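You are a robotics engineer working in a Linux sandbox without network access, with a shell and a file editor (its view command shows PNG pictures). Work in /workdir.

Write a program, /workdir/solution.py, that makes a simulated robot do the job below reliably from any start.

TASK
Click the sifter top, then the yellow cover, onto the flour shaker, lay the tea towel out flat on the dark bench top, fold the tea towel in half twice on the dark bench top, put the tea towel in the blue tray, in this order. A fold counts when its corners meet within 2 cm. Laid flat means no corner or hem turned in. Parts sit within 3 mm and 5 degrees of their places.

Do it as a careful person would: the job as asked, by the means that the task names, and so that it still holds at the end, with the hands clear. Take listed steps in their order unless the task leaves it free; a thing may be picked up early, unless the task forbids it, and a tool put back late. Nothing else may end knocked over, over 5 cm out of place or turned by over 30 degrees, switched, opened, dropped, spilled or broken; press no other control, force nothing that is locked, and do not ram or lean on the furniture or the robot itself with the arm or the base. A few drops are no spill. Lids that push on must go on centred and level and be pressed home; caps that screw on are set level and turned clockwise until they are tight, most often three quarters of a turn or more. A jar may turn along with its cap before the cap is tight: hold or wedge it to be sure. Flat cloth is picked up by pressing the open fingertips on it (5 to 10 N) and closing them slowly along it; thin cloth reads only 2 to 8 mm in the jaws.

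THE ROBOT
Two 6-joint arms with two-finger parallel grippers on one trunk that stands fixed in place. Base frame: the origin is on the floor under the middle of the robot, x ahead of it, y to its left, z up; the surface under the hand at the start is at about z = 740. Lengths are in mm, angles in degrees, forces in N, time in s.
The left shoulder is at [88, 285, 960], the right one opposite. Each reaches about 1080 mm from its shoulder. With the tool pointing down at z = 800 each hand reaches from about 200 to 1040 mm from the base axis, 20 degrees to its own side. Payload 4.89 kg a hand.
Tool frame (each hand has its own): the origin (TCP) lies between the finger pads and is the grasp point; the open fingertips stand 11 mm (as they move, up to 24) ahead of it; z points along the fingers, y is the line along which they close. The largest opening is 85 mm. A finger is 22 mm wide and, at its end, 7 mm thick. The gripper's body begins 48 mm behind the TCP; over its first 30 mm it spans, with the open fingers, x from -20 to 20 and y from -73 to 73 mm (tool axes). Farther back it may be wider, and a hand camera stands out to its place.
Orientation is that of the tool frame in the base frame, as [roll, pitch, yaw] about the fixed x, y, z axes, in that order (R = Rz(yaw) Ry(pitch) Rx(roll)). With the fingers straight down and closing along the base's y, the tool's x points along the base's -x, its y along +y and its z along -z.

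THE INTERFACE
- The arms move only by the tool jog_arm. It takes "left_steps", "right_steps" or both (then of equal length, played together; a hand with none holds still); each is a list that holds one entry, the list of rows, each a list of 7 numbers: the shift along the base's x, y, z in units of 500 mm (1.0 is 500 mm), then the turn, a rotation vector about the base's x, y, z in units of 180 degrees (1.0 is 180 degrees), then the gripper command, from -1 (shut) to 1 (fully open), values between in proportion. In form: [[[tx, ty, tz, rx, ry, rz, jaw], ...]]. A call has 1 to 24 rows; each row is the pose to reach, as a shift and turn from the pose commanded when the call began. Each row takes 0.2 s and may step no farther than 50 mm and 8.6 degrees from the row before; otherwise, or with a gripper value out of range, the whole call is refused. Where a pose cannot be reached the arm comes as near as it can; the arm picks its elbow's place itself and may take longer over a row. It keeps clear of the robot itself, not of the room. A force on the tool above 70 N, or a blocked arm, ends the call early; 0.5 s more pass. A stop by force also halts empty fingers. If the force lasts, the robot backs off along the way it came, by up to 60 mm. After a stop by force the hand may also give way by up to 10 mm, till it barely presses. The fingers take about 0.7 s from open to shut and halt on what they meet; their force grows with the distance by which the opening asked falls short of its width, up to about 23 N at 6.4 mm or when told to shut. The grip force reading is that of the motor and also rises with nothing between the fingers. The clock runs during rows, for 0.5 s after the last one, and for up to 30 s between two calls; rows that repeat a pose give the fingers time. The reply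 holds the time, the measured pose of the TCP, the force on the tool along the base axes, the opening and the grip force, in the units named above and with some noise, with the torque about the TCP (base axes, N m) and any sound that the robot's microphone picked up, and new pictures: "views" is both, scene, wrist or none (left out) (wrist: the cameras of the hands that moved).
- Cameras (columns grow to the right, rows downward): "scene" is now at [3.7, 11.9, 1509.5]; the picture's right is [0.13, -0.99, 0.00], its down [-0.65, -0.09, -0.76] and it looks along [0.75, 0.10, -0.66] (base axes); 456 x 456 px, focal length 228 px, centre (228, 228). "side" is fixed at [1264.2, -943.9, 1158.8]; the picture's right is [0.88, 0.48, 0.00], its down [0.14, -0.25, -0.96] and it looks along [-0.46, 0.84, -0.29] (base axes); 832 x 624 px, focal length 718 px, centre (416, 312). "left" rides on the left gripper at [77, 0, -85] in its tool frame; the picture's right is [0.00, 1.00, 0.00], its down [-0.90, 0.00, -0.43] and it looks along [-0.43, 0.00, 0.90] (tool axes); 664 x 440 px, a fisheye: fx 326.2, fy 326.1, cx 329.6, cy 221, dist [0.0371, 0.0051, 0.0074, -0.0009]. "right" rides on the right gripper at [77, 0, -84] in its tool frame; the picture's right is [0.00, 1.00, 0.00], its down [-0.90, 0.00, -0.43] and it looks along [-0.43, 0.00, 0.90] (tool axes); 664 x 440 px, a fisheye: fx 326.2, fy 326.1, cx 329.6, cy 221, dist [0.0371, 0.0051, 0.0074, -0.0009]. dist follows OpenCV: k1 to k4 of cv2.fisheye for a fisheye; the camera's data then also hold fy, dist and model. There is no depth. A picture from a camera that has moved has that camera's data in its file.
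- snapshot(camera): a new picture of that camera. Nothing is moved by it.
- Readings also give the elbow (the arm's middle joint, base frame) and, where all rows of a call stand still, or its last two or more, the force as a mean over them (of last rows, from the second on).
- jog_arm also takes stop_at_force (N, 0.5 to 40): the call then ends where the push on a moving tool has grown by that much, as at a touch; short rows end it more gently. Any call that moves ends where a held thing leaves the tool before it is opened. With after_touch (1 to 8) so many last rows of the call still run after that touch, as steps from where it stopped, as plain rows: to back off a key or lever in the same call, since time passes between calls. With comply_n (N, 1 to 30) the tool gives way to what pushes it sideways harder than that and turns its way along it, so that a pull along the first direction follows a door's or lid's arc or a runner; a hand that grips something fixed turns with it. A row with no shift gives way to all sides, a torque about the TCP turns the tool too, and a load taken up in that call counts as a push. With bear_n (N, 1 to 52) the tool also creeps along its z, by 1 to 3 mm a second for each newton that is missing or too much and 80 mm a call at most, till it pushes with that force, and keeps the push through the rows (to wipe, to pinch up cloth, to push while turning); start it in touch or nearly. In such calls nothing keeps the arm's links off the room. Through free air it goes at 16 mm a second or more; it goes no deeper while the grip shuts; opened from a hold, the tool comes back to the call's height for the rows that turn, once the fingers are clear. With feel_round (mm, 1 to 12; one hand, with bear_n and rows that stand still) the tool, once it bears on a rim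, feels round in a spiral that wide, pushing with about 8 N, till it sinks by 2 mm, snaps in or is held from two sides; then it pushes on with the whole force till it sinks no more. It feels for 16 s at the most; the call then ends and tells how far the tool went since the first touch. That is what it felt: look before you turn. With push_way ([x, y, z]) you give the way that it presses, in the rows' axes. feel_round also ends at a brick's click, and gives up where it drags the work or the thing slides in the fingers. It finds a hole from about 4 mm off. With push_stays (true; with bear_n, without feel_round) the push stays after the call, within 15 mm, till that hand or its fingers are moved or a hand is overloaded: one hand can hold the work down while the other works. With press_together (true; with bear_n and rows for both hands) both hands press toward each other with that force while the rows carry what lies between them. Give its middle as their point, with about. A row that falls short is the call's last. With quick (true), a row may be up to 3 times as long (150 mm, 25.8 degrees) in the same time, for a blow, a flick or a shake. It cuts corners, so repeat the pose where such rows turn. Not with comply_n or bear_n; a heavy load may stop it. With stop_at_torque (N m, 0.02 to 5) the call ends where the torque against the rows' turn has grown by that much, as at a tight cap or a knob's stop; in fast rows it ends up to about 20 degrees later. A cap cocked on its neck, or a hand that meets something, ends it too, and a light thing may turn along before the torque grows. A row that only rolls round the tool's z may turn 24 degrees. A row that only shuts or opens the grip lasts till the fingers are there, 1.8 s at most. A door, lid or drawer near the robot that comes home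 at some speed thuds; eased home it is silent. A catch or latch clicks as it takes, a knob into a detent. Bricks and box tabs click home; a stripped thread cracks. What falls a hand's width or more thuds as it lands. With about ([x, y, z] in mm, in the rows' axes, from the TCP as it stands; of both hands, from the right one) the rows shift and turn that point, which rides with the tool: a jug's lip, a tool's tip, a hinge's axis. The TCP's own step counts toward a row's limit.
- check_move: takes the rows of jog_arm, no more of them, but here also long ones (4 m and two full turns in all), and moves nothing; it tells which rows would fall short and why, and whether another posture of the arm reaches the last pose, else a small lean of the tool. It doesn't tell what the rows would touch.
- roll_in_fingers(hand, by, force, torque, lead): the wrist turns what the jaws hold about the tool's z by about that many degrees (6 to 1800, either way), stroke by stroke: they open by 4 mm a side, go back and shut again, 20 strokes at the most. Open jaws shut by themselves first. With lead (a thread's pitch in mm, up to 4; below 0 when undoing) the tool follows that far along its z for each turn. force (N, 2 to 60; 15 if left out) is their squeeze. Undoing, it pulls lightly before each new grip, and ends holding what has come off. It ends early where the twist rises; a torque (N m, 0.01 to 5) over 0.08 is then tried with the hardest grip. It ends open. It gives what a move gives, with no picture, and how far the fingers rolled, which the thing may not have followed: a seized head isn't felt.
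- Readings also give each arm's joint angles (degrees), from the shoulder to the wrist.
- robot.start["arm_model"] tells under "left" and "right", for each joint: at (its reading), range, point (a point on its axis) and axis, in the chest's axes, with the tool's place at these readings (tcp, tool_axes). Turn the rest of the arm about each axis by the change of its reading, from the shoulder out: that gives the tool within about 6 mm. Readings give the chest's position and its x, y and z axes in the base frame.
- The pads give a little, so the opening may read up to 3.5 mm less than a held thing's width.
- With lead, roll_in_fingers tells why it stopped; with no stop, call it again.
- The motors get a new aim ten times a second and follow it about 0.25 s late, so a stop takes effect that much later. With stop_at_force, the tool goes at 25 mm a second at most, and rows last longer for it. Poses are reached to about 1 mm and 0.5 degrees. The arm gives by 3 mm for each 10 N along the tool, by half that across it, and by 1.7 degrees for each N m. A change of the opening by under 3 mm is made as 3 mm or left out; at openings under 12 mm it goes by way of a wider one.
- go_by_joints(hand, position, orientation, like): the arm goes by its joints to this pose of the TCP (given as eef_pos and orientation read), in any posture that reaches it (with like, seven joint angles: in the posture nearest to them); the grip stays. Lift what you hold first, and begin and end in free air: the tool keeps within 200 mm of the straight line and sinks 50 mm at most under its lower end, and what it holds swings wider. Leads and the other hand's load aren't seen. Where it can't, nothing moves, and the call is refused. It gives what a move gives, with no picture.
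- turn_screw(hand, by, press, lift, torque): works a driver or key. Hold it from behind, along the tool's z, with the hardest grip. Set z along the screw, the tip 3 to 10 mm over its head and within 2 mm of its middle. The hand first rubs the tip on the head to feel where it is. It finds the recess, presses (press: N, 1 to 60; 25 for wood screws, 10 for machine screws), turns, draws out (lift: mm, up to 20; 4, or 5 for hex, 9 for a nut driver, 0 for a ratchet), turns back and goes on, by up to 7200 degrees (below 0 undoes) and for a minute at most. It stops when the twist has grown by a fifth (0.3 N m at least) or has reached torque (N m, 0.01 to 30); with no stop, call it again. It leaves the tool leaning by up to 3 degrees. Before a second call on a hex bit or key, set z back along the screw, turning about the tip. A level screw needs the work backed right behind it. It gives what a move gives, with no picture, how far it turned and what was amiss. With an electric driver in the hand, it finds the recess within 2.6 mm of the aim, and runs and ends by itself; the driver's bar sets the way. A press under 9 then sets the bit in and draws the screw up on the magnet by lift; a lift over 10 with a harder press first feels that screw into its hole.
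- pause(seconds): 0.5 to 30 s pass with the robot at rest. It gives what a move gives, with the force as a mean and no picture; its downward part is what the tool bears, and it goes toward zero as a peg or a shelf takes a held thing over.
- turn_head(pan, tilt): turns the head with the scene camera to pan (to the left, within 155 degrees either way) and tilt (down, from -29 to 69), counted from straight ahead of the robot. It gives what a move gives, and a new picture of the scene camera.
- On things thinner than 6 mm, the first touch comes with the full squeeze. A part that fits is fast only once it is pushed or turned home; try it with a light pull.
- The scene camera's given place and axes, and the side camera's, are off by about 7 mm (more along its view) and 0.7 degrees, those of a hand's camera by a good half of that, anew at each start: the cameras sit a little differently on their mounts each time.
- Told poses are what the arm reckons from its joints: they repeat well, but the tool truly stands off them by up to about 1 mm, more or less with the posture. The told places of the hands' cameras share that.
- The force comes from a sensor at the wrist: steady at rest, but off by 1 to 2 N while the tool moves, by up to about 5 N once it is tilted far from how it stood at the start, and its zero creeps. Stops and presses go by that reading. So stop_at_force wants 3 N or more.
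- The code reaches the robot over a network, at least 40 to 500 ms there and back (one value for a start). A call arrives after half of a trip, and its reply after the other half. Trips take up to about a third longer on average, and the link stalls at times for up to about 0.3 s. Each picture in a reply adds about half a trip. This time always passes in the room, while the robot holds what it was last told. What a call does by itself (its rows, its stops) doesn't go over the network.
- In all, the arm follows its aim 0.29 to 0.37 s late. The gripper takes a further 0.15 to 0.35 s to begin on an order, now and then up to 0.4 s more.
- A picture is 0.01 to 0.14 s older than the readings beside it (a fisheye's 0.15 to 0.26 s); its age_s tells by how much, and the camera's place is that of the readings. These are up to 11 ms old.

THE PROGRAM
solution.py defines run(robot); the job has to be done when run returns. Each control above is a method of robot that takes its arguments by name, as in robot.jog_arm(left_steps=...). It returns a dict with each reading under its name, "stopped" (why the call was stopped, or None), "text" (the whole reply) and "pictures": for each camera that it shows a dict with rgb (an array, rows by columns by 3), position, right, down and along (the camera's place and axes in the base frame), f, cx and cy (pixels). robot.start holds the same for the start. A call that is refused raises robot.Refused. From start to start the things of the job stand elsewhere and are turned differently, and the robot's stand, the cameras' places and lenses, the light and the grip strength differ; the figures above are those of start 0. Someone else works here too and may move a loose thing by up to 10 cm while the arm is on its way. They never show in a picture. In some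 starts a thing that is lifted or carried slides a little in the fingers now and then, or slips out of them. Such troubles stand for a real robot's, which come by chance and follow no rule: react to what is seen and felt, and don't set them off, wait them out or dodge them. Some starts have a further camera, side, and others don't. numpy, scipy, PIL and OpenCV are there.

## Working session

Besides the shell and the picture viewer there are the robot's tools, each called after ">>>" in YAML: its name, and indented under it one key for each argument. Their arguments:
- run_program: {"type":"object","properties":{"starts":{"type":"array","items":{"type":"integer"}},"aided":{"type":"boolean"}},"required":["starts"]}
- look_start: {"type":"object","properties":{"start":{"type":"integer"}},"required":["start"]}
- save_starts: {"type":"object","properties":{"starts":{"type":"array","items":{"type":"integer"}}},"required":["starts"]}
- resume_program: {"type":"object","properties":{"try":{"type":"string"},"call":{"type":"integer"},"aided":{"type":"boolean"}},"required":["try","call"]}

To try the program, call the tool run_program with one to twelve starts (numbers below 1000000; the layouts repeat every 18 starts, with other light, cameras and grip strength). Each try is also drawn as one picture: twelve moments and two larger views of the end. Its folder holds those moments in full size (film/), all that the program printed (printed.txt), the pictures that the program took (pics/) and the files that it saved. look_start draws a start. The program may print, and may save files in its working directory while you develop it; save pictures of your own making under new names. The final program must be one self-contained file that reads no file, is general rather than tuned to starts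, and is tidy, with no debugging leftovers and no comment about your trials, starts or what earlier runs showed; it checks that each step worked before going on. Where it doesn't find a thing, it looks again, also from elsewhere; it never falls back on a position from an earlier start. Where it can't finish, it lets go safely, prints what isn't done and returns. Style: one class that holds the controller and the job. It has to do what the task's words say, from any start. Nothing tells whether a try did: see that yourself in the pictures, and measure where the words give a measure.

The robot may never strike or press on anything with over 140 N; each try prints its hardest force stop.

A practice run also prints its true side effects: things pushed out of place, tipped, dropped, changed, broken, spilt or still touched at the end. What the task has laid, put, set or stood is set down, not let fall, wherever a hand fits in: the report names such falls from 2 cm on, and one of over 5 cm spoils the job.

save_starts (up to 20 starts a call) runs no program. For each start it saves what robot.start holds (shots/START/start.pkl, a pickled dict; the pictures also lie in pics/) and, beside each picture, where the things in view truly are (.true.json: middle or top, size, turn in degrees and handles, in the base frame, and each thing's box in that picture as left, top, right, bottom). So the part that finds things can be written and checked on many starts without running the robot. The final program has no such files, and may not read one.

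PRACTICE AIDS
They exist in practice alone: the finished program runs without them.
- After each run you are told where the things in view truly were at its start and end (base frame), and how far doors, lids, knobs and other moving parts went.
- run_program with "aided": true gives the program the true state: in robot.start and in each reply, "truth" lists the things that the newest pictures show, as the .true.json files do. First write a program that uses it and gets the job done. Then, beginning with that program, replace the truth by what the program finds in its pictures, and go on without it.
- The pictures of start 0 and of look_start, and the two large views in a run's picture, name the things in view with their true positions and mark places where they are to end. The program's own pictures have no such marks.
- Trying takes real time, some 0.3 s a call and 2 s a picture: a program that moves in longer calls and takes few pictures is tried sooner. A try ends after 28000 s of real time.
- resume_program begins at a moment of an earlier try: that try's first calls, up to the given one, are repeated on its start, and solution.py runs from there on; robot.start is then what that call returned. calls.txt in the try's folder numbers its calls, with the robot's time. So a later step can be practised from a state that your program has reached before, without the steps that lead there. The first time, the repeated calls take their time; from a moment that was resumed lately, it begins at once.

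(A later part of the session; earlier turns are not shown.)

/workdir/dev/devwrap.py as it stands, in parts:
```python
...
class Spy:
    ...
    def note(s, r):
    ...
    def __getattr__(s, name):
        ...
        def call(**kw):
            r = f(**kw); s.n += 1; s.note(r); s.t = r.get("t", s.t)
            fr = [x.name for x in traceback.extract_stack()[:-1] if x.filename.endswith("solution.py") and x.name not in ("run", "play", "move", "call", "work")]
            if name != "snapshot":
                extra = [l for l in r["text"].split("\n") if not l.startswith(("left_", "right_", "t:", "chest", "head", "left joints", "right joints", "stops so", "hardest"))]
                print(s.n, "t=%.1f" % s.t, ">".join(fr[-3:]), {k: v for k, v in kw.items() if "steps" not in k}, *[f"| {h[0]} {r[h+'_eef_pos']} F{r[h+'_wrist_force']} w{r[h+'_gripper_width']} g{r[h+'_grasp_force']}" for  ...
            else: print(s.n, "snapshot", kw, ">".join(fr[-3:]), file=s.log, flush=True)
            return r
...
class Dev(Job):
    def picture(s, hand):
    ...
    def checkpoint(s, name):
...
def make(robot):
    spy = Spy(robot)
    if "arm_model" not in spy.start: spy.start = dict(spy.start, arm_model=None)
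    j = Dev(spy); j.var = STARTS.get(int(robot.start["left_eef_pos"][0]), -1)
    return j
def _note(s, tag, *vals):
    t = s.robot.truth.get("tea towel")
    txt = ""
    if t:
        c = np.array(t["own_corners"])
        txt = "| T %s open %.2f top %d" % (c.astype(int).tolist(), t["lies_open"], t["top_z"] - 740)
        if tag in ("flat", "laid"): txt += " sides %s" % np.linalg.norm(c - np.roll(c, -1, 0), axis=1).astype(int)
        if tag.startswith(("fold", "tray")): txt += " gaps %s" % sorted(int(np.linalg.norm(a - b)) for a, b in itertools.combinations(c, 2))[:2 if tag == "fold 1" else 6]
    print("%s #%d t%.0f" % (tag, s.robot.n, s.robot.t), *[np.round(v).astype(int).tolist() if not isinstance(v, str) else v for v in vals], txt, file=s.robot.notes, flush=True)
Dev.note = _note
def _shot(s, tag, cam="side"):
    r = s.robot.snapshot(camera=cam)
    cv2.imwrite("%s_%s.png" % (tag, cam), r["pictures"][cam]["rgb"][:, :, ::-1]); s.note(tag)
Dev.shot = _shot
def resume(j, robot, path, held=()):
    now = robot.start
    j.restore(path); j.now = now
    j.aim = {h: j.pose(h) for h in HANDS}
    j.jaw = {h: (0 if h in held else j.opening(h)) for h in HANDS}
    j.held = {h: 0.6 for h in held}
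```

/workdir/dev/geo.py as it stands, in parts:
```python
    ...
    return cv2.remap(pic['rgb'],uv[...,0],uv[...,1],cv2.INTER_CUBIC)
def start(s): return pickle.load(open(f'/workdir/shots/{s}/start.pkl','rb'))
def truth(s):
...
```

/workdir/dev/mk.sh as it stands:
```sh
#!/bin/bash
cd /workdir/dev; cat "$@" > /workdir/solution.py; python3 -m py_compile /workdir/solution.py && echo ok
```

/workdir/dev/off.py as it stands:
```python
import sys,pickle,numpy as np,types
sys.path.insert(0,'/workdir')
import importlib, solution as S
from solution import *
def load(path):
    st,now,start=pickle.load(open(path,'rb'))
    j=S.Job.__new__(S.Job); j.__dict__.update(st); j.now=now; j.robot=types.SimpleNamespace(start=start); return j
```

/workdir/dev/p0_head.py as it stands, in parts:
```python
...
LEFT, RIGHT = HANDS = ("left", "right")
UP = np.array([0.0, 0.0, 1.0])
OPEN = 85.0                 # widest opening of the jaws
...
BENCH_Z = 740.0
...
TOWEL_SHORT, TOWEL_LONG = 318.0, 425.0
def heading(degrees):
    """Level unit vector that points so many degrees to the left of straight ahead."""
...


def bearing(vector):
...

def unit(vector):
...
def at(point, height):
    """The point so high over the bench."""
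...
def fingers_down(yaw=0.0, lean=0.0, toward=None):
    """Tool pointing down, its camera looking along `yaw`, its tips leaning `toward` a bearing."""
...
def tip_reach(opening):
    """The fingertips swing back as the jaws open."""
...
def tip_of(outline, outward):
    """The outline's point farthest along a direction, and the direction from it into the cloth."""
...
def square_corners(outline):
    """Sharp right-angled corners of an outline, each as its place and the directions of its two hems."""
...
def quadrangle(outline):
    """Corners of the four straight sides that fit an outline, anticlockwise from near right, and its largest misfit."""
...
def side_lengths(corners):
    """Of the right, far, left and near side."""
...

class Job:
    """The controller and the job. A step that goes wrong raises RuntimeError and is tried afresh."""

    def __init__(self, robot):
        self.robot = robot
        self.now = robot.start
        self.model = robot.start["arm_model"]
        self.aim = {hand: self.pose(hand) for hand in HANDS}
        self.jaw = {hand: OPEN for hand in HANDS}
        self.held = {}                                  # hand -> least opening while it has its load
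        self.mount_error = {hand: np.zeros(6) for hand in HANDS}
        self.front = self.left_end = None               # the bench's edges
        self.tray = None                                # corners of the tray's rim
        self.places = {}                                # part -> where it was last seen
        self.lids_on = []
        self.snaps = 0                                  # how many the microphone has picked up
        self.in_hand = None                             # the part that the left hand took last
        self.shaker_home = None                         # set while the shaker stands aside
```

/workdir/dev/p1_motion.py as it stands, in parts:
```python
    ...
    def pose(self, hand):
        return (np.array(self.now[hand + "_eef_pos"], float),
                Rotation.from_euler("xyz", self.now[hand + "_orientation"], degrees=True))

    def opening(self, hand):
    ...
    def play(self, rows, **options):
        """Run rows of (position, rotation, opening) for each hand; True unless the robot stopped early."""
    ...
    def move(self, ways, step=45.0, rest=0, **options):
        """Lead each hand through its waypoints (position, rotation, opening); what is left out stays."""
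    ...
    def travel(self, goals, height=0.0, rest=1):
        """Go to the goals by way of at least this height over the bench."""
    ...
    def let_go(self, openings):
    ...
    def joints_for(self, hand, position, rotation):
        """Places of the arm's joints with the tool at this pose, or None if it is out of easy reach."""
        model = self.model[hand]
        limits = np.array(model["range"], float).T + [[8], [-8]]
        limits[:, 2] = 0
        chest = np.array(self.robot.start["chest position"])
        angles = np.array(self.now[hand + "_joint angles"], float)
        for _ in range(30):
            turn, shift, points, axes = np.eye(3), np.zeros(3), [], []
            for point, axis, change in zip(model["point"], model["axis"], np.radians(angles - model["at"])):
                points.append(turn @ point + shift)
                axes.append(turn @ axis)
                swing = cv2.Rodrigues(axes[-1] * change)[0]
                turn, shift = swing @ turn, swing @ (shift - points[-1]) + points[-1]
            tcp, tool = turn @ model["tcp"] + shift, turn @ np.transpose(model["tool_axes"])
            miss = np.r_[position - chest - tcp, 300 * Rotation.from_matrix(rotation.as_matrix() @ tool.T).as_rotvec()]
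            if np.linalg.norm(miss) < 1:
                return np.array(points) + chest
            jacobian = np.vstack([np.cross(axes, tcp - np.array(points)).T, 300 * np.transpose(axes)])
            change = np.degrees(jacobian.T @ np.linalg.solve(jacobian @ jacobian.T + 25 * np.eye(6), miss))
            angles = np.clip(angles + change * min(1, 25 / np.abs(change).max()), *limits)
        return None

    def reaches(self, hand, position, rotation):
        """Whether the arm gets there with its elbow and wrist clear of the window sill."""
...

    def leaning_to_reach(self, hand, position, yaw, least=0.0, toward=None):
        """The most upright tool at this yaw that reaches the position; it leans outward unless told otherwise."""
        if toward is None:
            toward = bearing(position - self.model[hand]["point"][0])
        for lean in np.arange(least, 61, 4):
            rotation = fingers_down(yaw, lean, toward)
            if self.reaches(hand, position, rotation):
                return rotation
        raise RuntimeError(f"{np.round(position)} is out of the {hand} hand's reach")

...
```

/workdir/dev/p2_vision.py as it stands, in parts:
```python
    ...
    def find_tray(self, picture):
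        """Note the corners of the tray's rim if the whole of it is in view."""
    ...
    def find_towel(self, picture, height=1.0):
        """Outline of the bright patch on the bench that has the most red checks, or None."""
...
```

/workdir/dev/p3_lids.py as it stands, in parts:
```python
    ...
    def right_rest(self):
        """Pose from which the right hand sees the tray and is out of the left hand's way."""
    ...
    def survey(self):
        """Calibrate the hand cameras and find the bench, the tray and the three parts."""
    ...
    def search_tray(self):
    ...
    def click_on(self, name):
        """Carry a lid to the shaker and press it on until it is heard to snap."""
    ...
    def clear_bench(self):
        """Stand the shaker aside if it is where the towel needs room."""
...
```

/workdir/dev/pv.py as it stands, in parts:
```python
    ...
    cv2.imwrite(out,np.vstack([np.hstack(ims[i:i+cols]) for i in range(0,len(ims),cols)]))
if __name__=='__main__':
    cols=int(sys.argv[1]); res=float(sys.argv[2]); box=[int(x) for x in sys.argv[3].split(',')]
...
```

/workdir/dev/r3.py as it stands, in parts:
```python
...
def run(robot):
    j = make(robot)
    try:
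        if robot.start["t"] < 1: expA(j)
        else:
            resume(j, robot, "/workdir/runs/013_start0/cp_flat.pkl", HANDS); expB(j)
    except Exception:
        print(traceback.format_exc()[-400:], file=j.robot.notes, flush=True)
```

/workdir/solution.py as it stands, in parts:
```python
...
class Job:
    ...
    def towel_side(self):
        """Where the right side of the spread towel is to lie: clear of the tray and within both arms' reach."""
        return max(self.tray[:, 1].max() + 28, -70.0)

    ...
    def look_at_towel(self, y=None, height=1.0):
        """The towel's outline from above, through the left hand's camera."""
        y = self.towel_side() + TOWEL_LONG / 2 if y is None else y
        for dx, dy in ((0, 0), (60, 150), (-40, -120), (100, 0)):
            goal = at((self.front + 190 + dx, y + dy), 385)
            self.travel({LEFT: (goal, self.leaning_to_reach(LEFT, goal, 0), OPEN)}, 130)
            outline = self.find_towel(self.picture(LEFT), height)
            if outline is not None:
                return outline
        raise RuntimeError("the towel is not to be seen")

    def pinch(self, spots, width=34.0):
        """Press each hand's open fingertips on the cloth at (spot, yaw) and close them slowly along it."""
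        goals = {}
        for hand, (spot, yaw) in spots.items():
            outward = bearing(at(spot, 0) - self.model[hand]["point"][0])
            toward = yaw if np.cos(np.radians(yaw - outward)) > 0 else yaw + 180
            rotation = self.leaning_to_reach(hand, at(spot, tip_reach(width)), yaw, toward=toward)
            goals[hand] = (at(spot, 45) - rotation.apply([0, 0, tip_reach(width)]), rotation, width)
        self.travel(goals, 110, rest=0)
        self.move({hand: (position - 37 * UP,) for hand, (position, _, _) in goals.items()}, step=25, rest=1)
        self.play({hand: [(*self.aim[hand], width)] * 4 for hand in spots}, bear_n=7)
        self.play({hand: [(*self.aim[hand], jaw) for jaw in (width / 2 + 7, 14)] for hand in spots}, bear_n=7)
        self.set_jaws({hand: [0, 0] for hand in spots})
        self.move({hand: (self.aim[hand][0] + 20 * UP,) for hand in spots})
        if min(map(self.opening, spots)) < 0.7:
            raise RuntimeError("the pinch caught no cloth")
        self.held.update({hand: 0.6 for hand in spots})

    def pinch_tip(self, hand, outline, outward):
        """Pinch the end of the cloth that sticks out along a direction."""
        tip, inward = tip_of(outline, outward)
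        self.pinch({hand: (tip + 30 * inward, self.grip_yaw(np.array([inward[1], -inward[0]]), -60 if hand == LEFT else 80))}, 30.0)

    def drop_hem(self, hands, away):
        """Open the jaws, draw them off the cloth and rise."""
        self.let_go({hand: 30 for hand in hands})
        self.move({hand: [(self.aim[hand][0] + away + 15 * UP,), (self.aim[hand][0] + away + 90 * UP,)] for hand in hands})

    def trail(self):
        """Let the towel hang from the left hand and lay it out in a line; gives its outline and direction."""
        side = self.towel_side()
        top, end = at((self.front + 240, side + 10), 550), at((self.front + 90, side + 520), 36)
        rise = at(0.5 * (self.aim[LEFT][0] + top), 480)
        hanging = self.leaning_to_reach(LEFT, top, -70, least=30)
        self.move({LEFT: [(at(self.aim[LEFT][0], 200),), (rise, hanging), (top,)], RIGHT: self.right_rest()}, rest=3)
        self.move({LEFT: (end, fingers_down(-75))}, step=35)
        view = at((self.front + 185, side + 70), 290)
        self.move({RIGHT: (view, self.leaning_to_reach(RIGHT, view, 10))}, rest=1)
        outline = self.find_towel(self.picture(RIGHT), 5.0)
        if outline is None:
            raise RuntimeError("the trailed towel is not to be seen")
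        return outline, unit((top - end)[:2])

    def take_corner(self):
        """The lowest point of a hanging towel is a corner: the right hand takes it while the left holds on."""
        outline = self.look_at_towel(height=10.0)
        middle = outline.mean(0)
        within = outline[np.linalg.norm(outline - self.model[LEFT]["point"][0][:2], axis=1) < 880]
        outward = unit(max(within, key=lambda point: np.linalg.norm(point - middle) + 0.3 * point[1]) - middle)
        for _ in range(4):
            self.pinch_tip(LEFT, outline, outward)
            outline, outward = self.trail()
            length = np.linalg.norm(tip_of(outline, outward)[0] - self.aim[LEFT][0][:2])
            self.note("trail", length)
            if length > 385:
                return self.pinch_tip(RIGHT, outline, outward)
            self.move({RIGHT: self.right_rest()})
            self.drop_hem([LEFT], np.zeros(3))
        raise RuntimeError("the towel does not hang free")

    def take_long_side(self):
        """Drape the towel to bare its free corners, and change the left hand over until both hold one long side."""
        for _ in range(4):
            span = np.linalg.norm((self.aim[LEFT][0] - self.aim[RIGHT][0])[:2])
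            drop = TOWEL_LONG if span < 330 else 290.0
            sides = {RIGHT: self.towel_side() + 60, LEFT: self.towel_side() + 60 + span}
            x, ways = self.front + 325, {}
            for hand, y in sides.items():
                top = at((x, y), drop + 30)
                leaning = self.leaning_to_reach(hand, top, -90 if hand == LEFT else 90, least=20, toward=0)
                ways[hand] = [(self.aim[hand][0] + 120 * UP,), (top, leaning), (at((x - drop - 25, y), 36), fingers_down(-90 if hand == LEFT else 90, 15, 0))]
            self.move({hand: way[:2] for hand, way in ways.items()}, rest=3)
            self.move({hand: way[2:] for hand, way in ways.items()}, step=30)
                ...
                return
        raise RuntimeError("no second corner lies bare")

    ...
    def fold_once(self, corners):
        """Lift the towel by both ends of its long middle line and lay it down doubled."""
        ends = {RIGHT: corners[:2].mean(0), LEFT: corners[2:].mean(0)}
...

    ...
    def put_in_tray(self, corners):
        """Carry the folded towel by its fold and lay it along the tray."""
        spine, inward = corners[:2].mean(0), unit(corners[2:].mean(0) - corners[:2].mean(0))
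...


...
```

View /workdir/tmp/b.png

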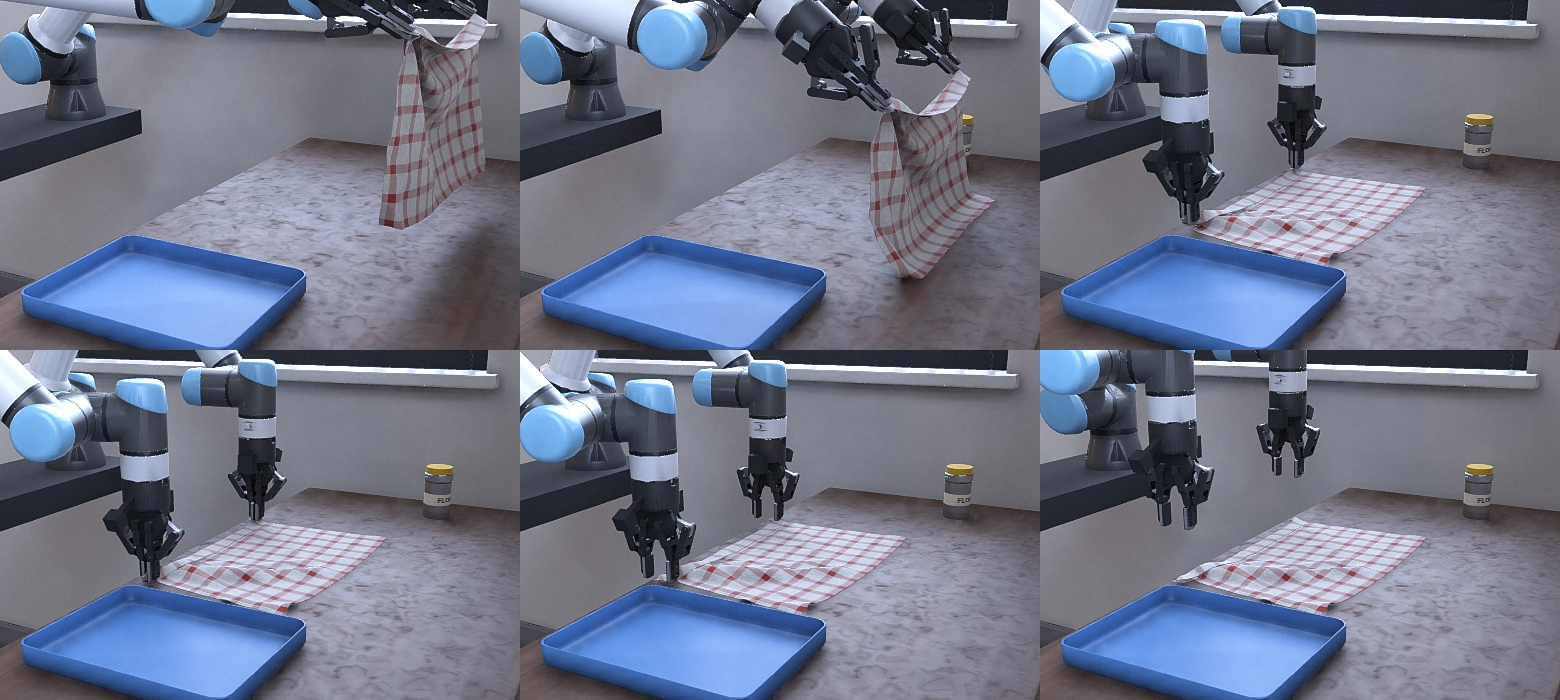

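View /workdir/tmp/a.png

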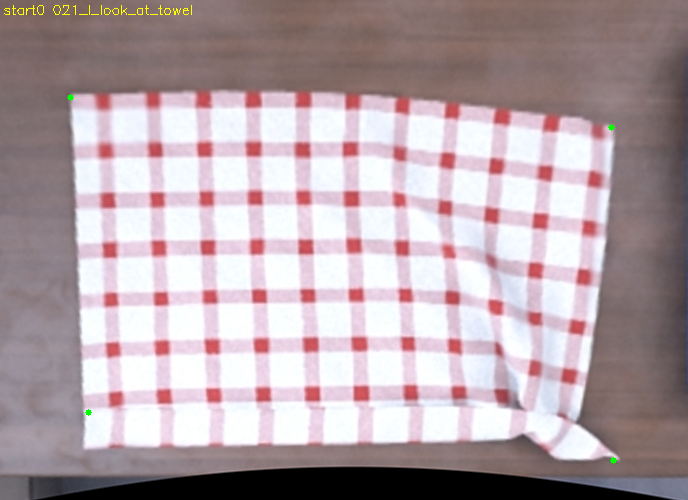

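```bash
cd /workdir/dev; cp p4_towel.py old_p4.py; cat > p4_towel.py <<'E'
    # ---------------------------------------------------------------- handling cloth

    def towel_side(self):
        """Where the right side of the spread towel is to lie: clear of the tray and within both arms' reach."""
        return max(self.tray[:, 1].max() + 28, -70.0)

    def left_rest(self):
        return at((self.front + 120, self.towel_side() + 500), 300), fingers_down(-30), OPEN

    def look_at_towel(self, height=1.0, y=None):
        """The towel's outline from above, through the left hand's camera."""
        y = self.towel_side() + TOWEL_LONG / 2 if y is None else y
        for dx, dy in ((0, 0), (60, 150), (-40, -120), (100, 0)):
            goal = at((self.front + 190 + dx, y + dy), 385)
            self.travel({LEFT: (goal, self.leaning_to_reach(LEFT, goal, 0), OPEN)}, 130)
            outline = self.find_towel(self.picture(LEFT), height)
            if outline is not None:
                return outline
        raise RuntimeError("the towel is not to be seen")

    def tips_at(self, hand, point, yaw, least=0.0, toward=None, opening=0.0):
        """Pose of the hand, as upright as its reach allows, with the fingertips at a point."""
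        rotation = self.leaning_to_reach(hand, point, yaw, least, toward, ahead=tip_reach(opening))
        return point - rotation.apply([0, 0, tip_reach(opening)]), rotation

    def touch_down(self, goals, force):
        """Bring the fingertips to poses just over the cloth and let them bear on it."""
        self.travel({hand: (position + 35 * UP, *rest) for hand, (position, *rest) in goals.items()}, 110, rest=0)
        self.move({hand: (goal[0],) for hand, goal in goals.items()}, step=25, rest=1)
        self.move({hand: (None,) for hand in goals}, rest=3, bear_n=force)

    def pinch(self, spots, width, height=8.0):
        """Press each hand's open fingertips on the cloth at (spot, line of the ridge) and close them along it."""
        goals = {}
        for hand, (spot, ridge) in spots.items():
            middle = -60 if hand == LEFT else 60
            yaw = middle + (bearing(ridge) - middle + 90) % 180 - 90
            toward = yaw if (at(spot, 0) - self.model[hand]["point"][0]) @ heading(yaw) > 0 else yaw + 180
            goals[hand] = (*self.tips_at(hand, at(spot, height), yaw, toward=toward, opening=width), width)
        self.touch_down(goals, 7)
        # A hair's shift in each row keeps the fingers closing steadily instead of halting at every step.
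        self.play({hand: [(self.aim[hand][0] + [0.2 * (i % 2), 0, 0], self.aim[hand][1], max(0, width * (1 - i / 6)))
                          for i in range(1, 9)] for hand in spots}, bear_n=7)
        self.move({hand: (self.aim[hand][0] + 20 * UP,) for hand in spots})
        self.note("pinch", *[(self.opening(h) * 10, self.now[h + "_grasp_force"]) for h in spots])
        self.held.update({hand: 0.6 for hand in spots if self.opening(hand) > 0.9})
        if not all(hand in self.held for hand in spots):
            raise RuntimeError("the pinch caught no cloth")

    def pinch_tip(self, hand, outline, outward):
        """Pinch the end of the cloth that sticks out along a direction."""
        tip, inward = tip_of(outline, outward)
        self.pinch({hand: (tip + 30 * inward, inward)}, 32.0)

    def lead(self, sides, path, step=30.0, rest=0):
        """Lead the fingertips, closing along x, through (x, height, least lean), each hand at its own y."""
        self.move({hand: [self.tips_at(hand, at((x, y), height), -90 if hand == LEFT else 90, lean, 0)
                          for x, height, lean in path] for hand, y in sides.items()}, step=step, rest=rest)

    def hang(self, sides, x, length):
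        """Lift the cloth clear of the bench and let it come to rest hanging at x."""
        self.move({hand: (self.aim[hand][0] + 60 * UP,) for hand in sides})
        self.lead(sides, [((x + self.aim[RIGHT][0][0]) / 2, length + 35, 15), (x, length + 35, 15)], rest=4)
        self.shot("hang")

    def lay_down(self, sides, length, end, drag, lean=40):
        """Lay the held cloth down toward the robot, so that its free end trails flat behind the fingertips."""
        self.hang(sides, end + length + drag, length)
        self.lead(sides, [(end + length + drag - 10, length + 5, 20), (end + 40, 40, lean), (end, 12, lean)], step=22)
        self.shot("down")

    def release(self, hands, back=30.0):
        """Open the jaws, draw them off the cloth and rise."""
        self.let_go({hand: 30 for hand in hands})
        self.move({hand: [(self.aim[hand][0] + [-back, 0, height],) for height in (15, 100)] for hand in hands})

    # ---------------------------------------------------------------- spreading the towel

    def trail(self):
        """Let the towel hang from the left hand and lay it out in a line; gives its outline and direction."""
        side = self.towel_side()
        top, end = at((self.front + 200, side + 10), 550), at((self.front + 100, side + 520), 36)
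        rise = at(0.5 * (self.aim[LEFT][0] + top), 480)
        hanging = self.leaning_to_reach(LEFT, top, -70, least=30)
        self.move({LEFT: [(at(self.aim[LEFT][0], 200),), (rise, hanging), (top,)]}, rest=3)
        self.move({LEFT: (end, fingers_down(-75))}, step=35)
        view = at((self.front + 170, side + 70), 290)
        self.move({RIGHT: (view, self.leaning_to_reach(RIGHT, view, 10))}, rest=1)
        outline = self.find_towel(self.picture(RIGHT), 5.0)
        if outline is None:
            raise RuntimeError("the trailed towel is not to be seen")
        return outline, unit((top - end)[:2])

    def take_diagonal(self, outline):
        """The lowest point of a hanging towel is a corner: the right hand takes it while the left holds on."""
        middle, shoulder = outline.mean(0), self.model[LEFT]["point"][0][:2]
        outward = unit(max(outline, key=lambda point: np.linalg.norm(point - middle) + 0.3 * point[1]
                           - 3 * max(0, np.linalg.norm(point - shoulder) - 880)) - middle)
        for least in (450, 450, 420):
            self.pinch_tip(LEFT, outline, outward)
            outline, outward = self.trail()
            length = np.linalg.norm(tip_of(outline, outward)[0] - self.aim[LEFT][0][:2])
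            self.note("trail", length)
            if length > least:
                return self.pinch_tip(RIGHT, outline, outward)
            self.move({RIGHT: self.right_rest()})
            self.release([LEFT], 0)
        raise RuntimeError("the towel does not hang free")

    def open_roughly(self, outline):
        """Drape the towel by its diagonal to bare the other corners, and change over to hold a long side."""
        self.take_diagonal(outline)
        span = np.linalg.norm((self.aim[LEFT][0] - self.aim[RIGHT][0])[:2])
        side = self.towel_side()
        self.lay_down({RIGHT: side + 50, LEFT: side + 50 + span}, 265, self.front + 45, 60, lean=15)
        self.release([LEFT], 0)
        held = self.aim[RIGHT][0][:2]
        tip, inward = tip_of(self.look_at_towel(y=side + 320), heading(27))
        span = np.linalg.norm(tip - held)
        self.note("bared", span)
        if span < 340 or tip[0] < held[0] + 110:
            raise RuntimeError("no second corner lies bare")
        self.pinch({LEFT: (tip + 32 * inward, tip - held)}, 36.0)
        self.lay_away(min(span - 20, 380))

    def lay_away(self, span):
        """Lay the towel, held by a long side, away from the robot; its near corners then lie clean."""
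        middle = self.towel_side() + TOWEL_LONG / 2
        sides = {RIGHT: middle - span / 2, LEFT: middle + span / 2}
        self.hang(sides, self.front + 20, 300)
        self.lead(sides, [(self.front + 30, 290, 10), (self.front + 335, 45, 10), (self.front + 375, 14, 10)], step=25)
        self.shot("away")
        self.release(HANDS, 0)

    def lay_by_side(self, right, left, inward):
        """Take the towel by the two corners of a long side and lay it out afresh."""
        along = unit(left - right)
        self.pinch({RIGHT: (right + 18 * along + 25 * inward, along), LEFT: (left - 18 * along + 25 * inward, along)}, 44.0)
        span = min(np.linalg.norm(left - right) + 10, TOWEL_LONG) - 38
        if inward[0] < 0:
            return self.lay_away(span)
        middle = self.towel_side() + TOWEL_LONG / 2
        self.lay_down({RIGHT: middle - span / 2, LEFT: middle + span / 2}, 275, self.front + 5, 100, lean=25)
        self.release(HANDS, 20)
        self.move({RIGHT: self.right_rest()})
        self.draw_back(quadrangle(self.look_at_towel())[0])

    def draw_back(self, corners):
        """Slide the towel by its far corners until all of it lies on the bench; that draws its near hem out flat."""
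        self.note("laid", corners)
        goals, ends = {}, {}
        for hand, corner, sign in ((RIGHT, corners[1], 1), (LEFT, corners[2], -1)):
            start = corner + [-24, 24 * sign]
            end = at((self.front + TOWEL_SHORT, start[1] - 2 * sign), 8)
            position, rotation = self.tips_at(hand, end, 90 * sign)
            ends[hand] = end - at(start, 8)
            goals[hand] = (position - ends[hand], rotation, 0)
        self.touch_down(goals, 6)
        self.move({hand: (self.aim[hand][0] + ends[hand],) for hand in HANDS}, step=12)
        self.move({hand: (self.aim[hand][0] + 60 * UP,) for hand in HANDS})

    # ---------------------------------------------------------------- folding the towel

    def fold_once(self, corners):
        """Lift the towel by both ends of its long middle line and lay it down doubled."""
        right, left = corners[:2].mean(0), corners[2:].mean(0)
        along, span = unit(left - right), np.linalg.norm(left - right) - 36
        self.pinch({RIGHT: (right + 18 * along, along), LEFT: (left - 18 * along, along)}, 44.0)
        middle = self.towel_side() + TOWEL_LONG / 2
        self.lay_down({RIGHT: middle - span / 2, LEFT: middle + span / 2}, 140, self.front + 90, 70)
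        self.release(HANDS)

    def fold_again(self, corners):
        """Lift the strip by its middle and lay it down doubled."""
        self.move({LEFT: self.left_rest()})
        self.pinch({RIGHT: (corners.mean(0), corners[1:3].sum(0) - corners[[0, 3]].sum(0))}, 48.0, 10.0)
        self.move({RIGHT: (at(self.aim[RIGHT][0], 150),)}, step=25)
        self.lay_down({RIGHT: self.towel_side() + 125}, 195, self.front + 70, 60)
        self.release([RIGHT])

    def put_in_tray(self, corners):
        """Carry the folded towel by its fold and lay it along the tray."""
        self.move({LEFT: self.left_rest()})
        if not self.find_tray(self.picture(RIGHT)):
            self.search_tray()
        spine, inward = corners[[0, 3]].mean(0), unit(corners[1:3].sum(0) - corners[[0, 3]].sum(0))
        self.pinch({RIGHT: (spine + 18 * inward, corners[3] - corners[0])}, 48.0, 14.0)
        self.lead({RIGHT: spine[1]}, [(spine[0] + 110, 150, 10), (spine[0] + 160, 250, 15)], step=22)
        x, y = self.tray.mean(0)
        self.lead({RIGHT: y}, [(x + 130, 250, 15)], step=22, rest=4)
        self.shot("carry")
        self.lead({RIGHT: y}, [(x + 125, 185, 20), (x - 40, 45, 30), (x - 75, 18, 30)], step=20)
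        self.shot("down")
        self.release([RIGHT], 12)
        self.move({RIGHT: self.right_rest()}, rest=1)
        corners, misfit = quadrangle(self.find_towel(self.picture(RIGHT), 10.0))
        self.note("tray", corners, side_lengths(corners), misfit)

    def hands_off(self):
        """Lay down on the bench whatever cloth is still held, and take the hands away."""
        if self.held:
            lowest = self.towel_side() + 70
            shift = max(0, lowest - min(self.aim[hand][0][1] for hand in self.held))
            self.lead({hand: self.aim[hand][0][1] + shift for hand in self.held}, [(self.front + 150, 25, 0)])
        self.let_go({hand: 40 for hand in HANDS})
        self.move({hand: (at(self.aim[hand][0], max(150, self.aim[hand][0][2] - BENCH_Z)),) for hand in HANDS})

    def do_towel(self):
        """Look at the towel, and take the step that its shape calls for, until it lies folded in the tray."""
        folds = None
        for _ in range(14):
            try:
                self.move({RIGHT: self.right_rest()})
                outline = self.look_at_towel(1.0 + 2.5 * (folds or 0))
                corners, misfit = quadrangle(outline)
                shape = times_folded(corners, misfit)
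                self.note("look", str(shape), corners, side_lengths(corners), misfit)
                folds = shape if shape == 0 or folds is not None and shape in (folds, folds + 1) else None
                if folds == 0:
                    self.checkpoint("flat")
                    self.fold_once(corners)
                elif folds == 1:
                    self.checkpoint("f1")
                    self.fold_again(corners)
                elif folds == 2:
                    self.checkpoint("f2")
                    return self.put_in_tray(corners)
                elif side := clean_side(outline):
                    self.lay_by_side(*side)
                else:
                    self.open_roughly(outline)
            except RuntimeError as trouble:
                self.note(str(trouble))
                self.hands_off()


E
python3 - <<'E'
import re
p=open('/workdir/dev/p0_head.py').read()
add='''def times_folded(corners, misfit):
    """0 for a towel that lies flat, 1 or 2 for one neatly folded so often, else None."""
    deep, wide = side_lengths(corners).reshape(2, 2).T
    sizes = ((TOWEL_SHORT, TOWEL_LONG, 12, 12), (TOWEL_SHORT / 2, TOWEL_LONG, 16, 16), (TOWEL_LONG / 2, TOWEL_SHORT / 2, 25, 25))
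    for folds, (depth, width, slack, most_misfit) in enumerate(sizes):
        if max(*abs(deep - depth), *abs(wide - width)) < slack and misfit < most_misfit:
            return folds
    return None


def clean_side(outline):
    """Right and left corner of a long side of a nearly open towel, and the way into the cloth; the near side first."""
    if cv2.contourArea(outline.astype(np.float32)) < 0.6 * TOWEL_SHORT * TOWEL_LONG:
        return None
    sides = []
    for (right, *right_hems), (left, *left_hems) in itertools.permutations(square_corners(outline), 2):
        along = unit(left - right)
        straight = min(max(hem @ along for hem in right_hems), max(-hem @ along for hem in left_hems))
        if TOWEL_LONG - 40 < np.linalg.norm(left - right) < TOWEL_LONG + 15 and along[1] > 0.8 and straight > 0.92:
            inward = np.array([along[1], -along[0]])
            sides.append((right, left, inward * np.sign(inward @ (outline.mean(0) - right))))
    return max(sides, key=lambda side: side[2][0], default=None)


class Job:'''
p=p.replace('class Job:',add)
open('/workdir/dev/p0_head.py','w').write(p)
p=open('/workdir/dev/p1_motion.py').read()
p=p.replace('''least=0.0, toward=None):
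        """The most upright tool at this yaw that reaches the position; it leans outward unless told otherwise."""''','''least=0.0, toward=None, ahead=0.0):
        """The most upright tool that gets a point so far ahead of its TCP there; it leans outward by default."""''')
p=p.replace("np.arange(least, 61, 4)","np.arange(least, 69, 4)").replace("if self.reaches(hand, position, rotation):\n                return rotation","if self.reaches(hand, position - rotation.apply([0, 0, ahead]), rotation):\n                return rotation")
open('/workdir/dev/p1_motion.py','w').write(p)
p=open('/workdir/dev/devwrap.py').read()
a=p.index('def _note'); b=p.index('def resume')
p=p[:a]+'''def _note(s, tag, *vals):
    t = s.robot.truth.get("tea towel")
    txt = ""
    if t and tag in ("look", "tray", "laid", "bared", "trail"):
        c = np.array(t["own_corners"])
        txt = "| open %.2f top %d" % (t["lies_open"], t["top_z"] - 740)
        if t["lies_open"] > 0.66: txt += " sides %s" % np.linalg.norm(c - np.roll(c, -1, 0), axis=1).astype(int)
        elif tag in ("look", "tray"): txt += " gaps %s" % sorted(int(np.linalg.norm(a - b)) for a, b in itertools.combinations(c, 2))
    if tag in ("look", "tray"): vals = [v for v in vals if np.ndim(v) < 2]
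    print("%s #%d t%.0f" % (tag, s.robot.n, s.robot.t), *[str(np.round(v).astype(int).tolist()).replace(" ", "") if not isinstance(v, str) else v for v in vals], txt, file=s.robot.notes, flush=True)
Dev.note = _note
def _shot(s, tag, cam="side"):
    if cam not in s.cams: return
    r = s.robot.snapshot(camera=cam)
    cv2.imwrite("s%03d_%s.jpg" % (s.robot.n, tag), r["pictures"][cam]["rgb"][:, :, ::-1])
Dev.shot = _shot
Dev.cams = ("side",)
'''+p[b:]
open('/workdir/dev/devwrap.py','w').write(p)
E
cat > r2.py <<'E'
def run(robot):
    j = make(robot)
    try:
        j.survey()
        for n in ("sifter", "cover"):
            for _ in range(3):
                try: j.click_on(n); break
                except RuntimeError as e: j.note(str(e))
        j.clear_bench()
        j.checkpoint("lids")
        j.do_towel()
        j.checkpoint("end")
    except Exception:
        print(traceback.format_exc()[-400:], file=j.robot.notes, flush=True)
E
sed -i 's/for _ in range(14):/for _ in range(8):/' p4_towel.py
./mk.sh p0_head.py p1_motion.py p2_vision.py p3_lids.py p4_towel.py devwrap.py r2.py
cat > fake.py <<'E'
"""Kinematic dry run: checks reach and row limits of the towel routines."""
import sys; sys.path.insert(0,'/workdir/dev')
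from off import *
class Fake:
    def __init__(s,j): s.j=j; s.start=j.robot.start; s.n=0
    def jog_arm(s,**kw):
        now=dict(s.j.now,stopped=None,text='')
        for h in HANDS:
            if h+'_steps' in kw:
                rows=np.array(kw[h+'_steps'][0]); p,r=s.j.aim[h]
                d=np.diff(np.vstack([np.zeros(7),rows]),axis=0)
                assert np.linalg.norm(d[:,:3],axis=1).max()*500<50
                for row in rows[::2].tolist()+[rows[-1].tolist()]:
                    P=p+np.array(row[:3])*500; R=Rotation.from_rotvec(np.array(row[3:6])*np.pi)*r
                    if not s.j.reaches(h,P,R):
                        import traceback; print('  short',h,P.round(),[x.name for x in traceback.extract_stack()[1:-3]])
                now[h+'_eef_pos']=P; now[h+'_orientation']=R.as_euler('xyz',degrees=True); now[h+'_gripper_width']=max(2.5,(rows[-1,6]+1)*42.5); now[h+'_grasp_force']=30
        return now
def fake(path):
    j=load(path); j.robot=Fake(j); j.note=lambda *a:None; j.shot=lambda *a:None; return j
def rect(x0,x1,y0,y1):
    c=np.array([[x0,y0],[x1,y0],[x1,y1],[x0,y1]],float); return c,np.linspace(c,np.roll(c,-1,0),200).transpose(1,0,2).reshape(-1,2)
if __name__=='__main__':
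  for run in ('013_start0','013_start2'):
    j=fake(f'/workdir/runs/{run}/cp_lids.pkl'); y=j.towel_side(); print(run,y)
    j.picture=lambda h:None; j.find_tray=lambda p:True
    j.find_towel=lambda p,h=0: rect(577,840,y,y+425)[1]
    j.move({RIGHT:j.right_rest()})
    c,o=rect(650,940,y,y+425); sd=clean_side(o); print(sd); j.lay_by_side(*sd)
    j.lay_by_side(c[1],c[2],np.array([-1.,0]))
    j.fold_once(rect(597,915,y,y+425)[0]); j.move({RIGHT:j.right_rest()}); j.fold_again(rect(640,800,y,y+425)[0]); j.move({RIGHT:j.right_rest()}); j.put_in_tray(rect(620,832,y+45,y+205)[0])
    def ft(p,h=0):
        if h==5.0: return rect(730,790,y+30,y+500)[1]
        if RIGHT in j.held: 
            c=np.array([[620,y+50],[860,y+390],[620,y+540]],float); return np.linspace(c,np.roll(c,-1,0),200).transpose(1,0,2).reshape(-1,2)
    j.find_towel=ft; j.move({RIGHT:j.right_rest()})
    j.open_roughly(rect(780,900,y+100,y+300)[1]); j.held={LEFT:0.6}; j.hands_off()
E
python3 fake.py
```

```text
ok
013_start0 -70.0
(array([650., -70.]), array([650., 355.]), array([ 1., -0.]))
  short right [896. -48. 850.] ['lay_by_side', 'pinch', 'touch_down', 'travel']
  short right [915. -55. 849.] ['lay_by_side', 'lay_away', 'hang']Traceback (most recent call last):
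  File "/workdir/dev/fake.py", line 37, in <module>
    j.open_roughly(rect(780,900,y+100,y+300)[1]); j.held={LEFT:0.6}; j.hands_off()
    ~~~~~~~~~~~~~~^^^^^^^^^^^^^^^^^^^^^^^^^^^^^^
  File "/workdir/solution.py", line 802, in open_roughly
    self.take_diagonal(outline)
    ~~~~~~~~~~~~~~~~~~^^^^^^^^^
  File "/workdir/solution.py", line 790, in take_diagonal
    self.pinch_tip(LEFT, outline, outward)
    ~~~~~~~~~~~~~~^^^^^^^^^^^^^^^^^^^^^^^^
  File "/workdir/solution.py", line 743, in pinch_tip
    self.pinch({hand: (tip + 30 * inward, inward)}, 32.0)
    ~~~~~~~~~~^^^^^^^^^^^^^^^^^^^^^^^^^^^^^^^^^^^^^^^^^^^
  File "/workdir/solution.py", line 729, in pinch
    goals[hand] = (*self.tips_at(hand, at(spot, height), yaw, toward=toward, opening=width), width)
                    ~~~~~~~~~~~~^^^^^^^^^^^^^^^^^^^^^^^^^^^^^^^^^^^^^^^^^^^^^^^^^^^^^^^^^^^
  File "/workdir/solution.py", line 713, in tips_at
    rotation = self.leaning_to_reach(hand, point, yaw, least, toward, ahead=tip_reach(opening))
  File "/workdir/solution.py", line 354, in leaning_to_reach
    raise RuntimeError(f"{np.round(position)} is out of the {hand} hand's reach")
RuntimeError: [874. 215. 748.] is out of the left hand's reach
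```

```bash
cd /workdir/dev; python3 - <<'E'
import pickle
for s in range(18):
    d=pickle.load(open(f'/workdir/shots/{s}/start.pkl','rb')); print(s,d['left_orientation'],d['right_orientation'],d['arm_model']['left']['at'],d['arm_model']['right']['at'])
p=open('/workdir/dev/p1_motion.py').read()
p=p.replace('''angles = np.array(self.now[hand + "_joint angles"], float)''','''angles = np.array(model["at"], float)''')
p=p.replace('''            if self.reaches(hand, position - rotation.apply([0, 0, ahead]), rotation):
''','''            tcp = position - rotation.apply([0, 0, ahead])
            if self.reaches(hand, tcp, rotation) and self.reaches(hand, at(tcp, max(tcp[2] - BENCH_Z, 110) + 20), rotation):
''')
open('/workdir/dev/p1_motion.py','w').write(p)
E
./mk.sh p0_head.py p1_motion.py p2_vision.py p3_lids.py p4_towel.py devwrap.py r2.py; time python3 fake.py
```

```text
0 [180.0, 0.1, 179.6] [180.0, 0.0, 179.9] [-11.75, -1.25, 0.0, 102.86, 101.73, 90.0, -12.1] [22.79, 15.22, 0.0, 86.87, 102.15, 89.99, 22.85]
1 [-180.0, 0.0, 179.9] [-179.9, 0.0, 179.9] [-25.41, -4.98, 0.0, 99.82, 94.84, 89.98, -25.45] [14.3, 15.79, 0.0, 79.16, 94.96, 90.09, 14.35]
2 [180.0, -0.1, 180.0] [180.0, 0.0, 179.9] [-26.19, -3.11, 0.0, 99.95, 96.76, 89.99, -26.19] [24.89, 17.82, 0.0, 85.07, 102.91, 89.96, 24.93]
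3 [-180.0, 0.0, 179.9] [180.0, 0.0, -180.0] [-10.94, -1.07, 0.0, 102.08, 101.02, 89.97, -11.01] [16.38, 16.2, 0.0, 79.17, 95.37, 89.97, 16.36]
4 [179.9, 0.2, -180.0] [180.0, 0.0, 179.9] [-66.27, -16.59, 0.0, 113.27, 96.87, 89.87, -66.25] [22.76, 14.2, 0.0, 80.73, 94.97, 90.0, 22.86]
5 [-180.0, 0.0, -180.0] [179.9, 0.0, 180.0] [-10.75, 1.59, 0.0, 97.39, 98.97, 90.02, -10.74] [19.74, 12.24, 0.0, 91.66, 103.96, 89.92, 19.71]
6 [-180.0, -0.1, -180.0] [180.0, 0.0, 180.0] [-16.77, -5.33, 0.0, 101.86, 96.47, 90.01, -16.76] [27.89, 6.29, 0.0, 89.0, 95.32, 90.02, 27.89]
7 [179.9, 0.0, -179.8] [-180.0, 0.0, 180.0] [-9.7, -4.61, 0.0, 107.57, 102.94, 90.09, -9.49] [27.57, 5.8, 0.0, 89.04, 94.82, 90.0, 27.58]
8 [179.9, 0.1, -180.0] [179.9, 0.1, 179.9] [-71.0, -16.75, 0.0, 109.81, 93.17, 89.97, -70.97] [25.63, 19.04, 0.0, 85.59, 104.72, 89.95, 25.7]
9 [-180.0, 0.0, -180.0] [179.9, -0.1, -180.0] [-9.1, -5.74, 0.0, 103.21, 97.46, 89.98, -9.11] [14.48, 19.52, 0.0, 83.99, 103.47, 89.91, 14.5]
10 [-180.0, 0.0, -180.0] [-180.0, 0.0, 179.9] [-19.63, 9.68, 0.0, 86.54, 96.25, 89.99, -19.6] [20.28, 13.0, 0.0, 91.94, 104.95, 89.97, 20.32]
11 [179.9, -0.1, 179.8] [180.0, 0.1, 180.0] [-26.36, -2.85, 0.0, 103.6, 100.66, 90.16, -26.49] [27.64, 19.73, 0.0, 74.19, 94.0, 89.99, 27.62]
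12 [180.0, 0.0, 179.9] [180.0, 0.0, -180.0] [-16.37, 10.78, 0.0, 90.2, 100.99, 89.96, -16.42] [24.35, 18.08, 0.0, 88.52, 106.62, 89.95, 24.36]
13 [180.0, 0.0, 179.9] [179.9, 0.0, 179.9] [-19.67, 7.24, 0.0, 85.96, 93.23, 90.03, -19.72] [22.44, 13.69, 0.0, 79.88, 93.62, 89.93, 22.49]
14 [180.0, 0.0, 180.0] [-180.0, 0.0, 179.9] [-68.11, -10.38, 0.0, 115.14, 104.73, 90.02, -68.13] [27.55, 20.06, 0.0, 77.62, 97.64, 89.98, 27.6]
15 [-180.0, 0.0, -180.0] [179.9, 0.1, 179.8] [-30.73, -7.3, 0.0, 113.23, 105.91, 89.96, -30.72] [28.97, 21.73, 0.0, 75.41, 97.28, 89.93, 29.11]
16 [-180.0, 0.0, -180.0] [179.9, 0.0, 180.0] [-28.5, -14.52, 0.0, 108.66, 94.12, 90.0, -28.5] [22.19, 14.02, 0.0, 85.51, 99.54, 89.95, 22.19]
17 [180.0, 0.0, 179.9] [-180.0, 0.0, 180.0] [-17.7, 8.41, 0.0, 90.76, 99.14, 90.0, -17.74] [21.83, 14.67, 0.0, 90.04, 104.68, 89.99, 21.83]
ok
013_start0 -70.0
(array([650., -70.]), array([650., 355.]), array([ 1., -0.]))
013_start2 -0.08497923242452998
(array([650. ,  -0.1]), array([650. , 424.9]), array([ 1., -0.]))
  short right [719. 212. 920.] ['fold_again', 'lay_down', 'hang']
  short right [719. 212. 950.] ['fold_again', 'lay_down', 'hang']
  short right [726. 204. 954.] ['fold_again', 'lay_down', 'hang', 'lead']
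  short right [742. 189. 962.] ['fold_again', 'lay_down', 'hang', 'lead']
  short right [757. 173. 970.] ['fold_again', 'lay_down', 'hang', 'lead']
  short right [773. 157. 977.] ['fold_again', 'lay_down', 'hang', 'lead']
real	0m3.266s
user	0m3.364s
sys	0m0.072s
```

```bash
cd /workdir/dev; python3 - <<'E'
p=open('/workdir/dev/p4_towel.py').read()
p=p.replace('''        self.move({hand: (self.aim[hand][0] + 60 * UP,) for hand in sides})
        self.lead(sides, [((x''','''        self.move({hand: (at(self.aim[hand][0], max(self.aim[hand][0][2] - BENCH_Z, 100)),) for hand in sides})
        self.lead(sides, [((x''')
p=p.replace('''        self.move({RIGHT: (at(self.aim[RIGHT][0], 150),)}, step=25)
''','''        self.move({RIGHT: [self.tips_at(RIGHT, at(corners.mean(0), height), 0) for height in (120, 230)]}, step=25)
        self.shot("lift")
''')
open('/workdir/dev/p4_towel.py','w').write(p)
E
./mk.sh p0_head.py p1_motion.py p2_vision.py p3_lids.py p4_towel.py devwrap.py r2.py; python3 fake.py
```

```text
ok
013_start0 -70.0
(array([650., -70.]), array([650., 355.]), array([ 1., -0.]))
013_start2 -0.08497923242452998
(array([650. ,  -0.1]), array([650. , 424.9]), array([ 1., -0.]))
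```

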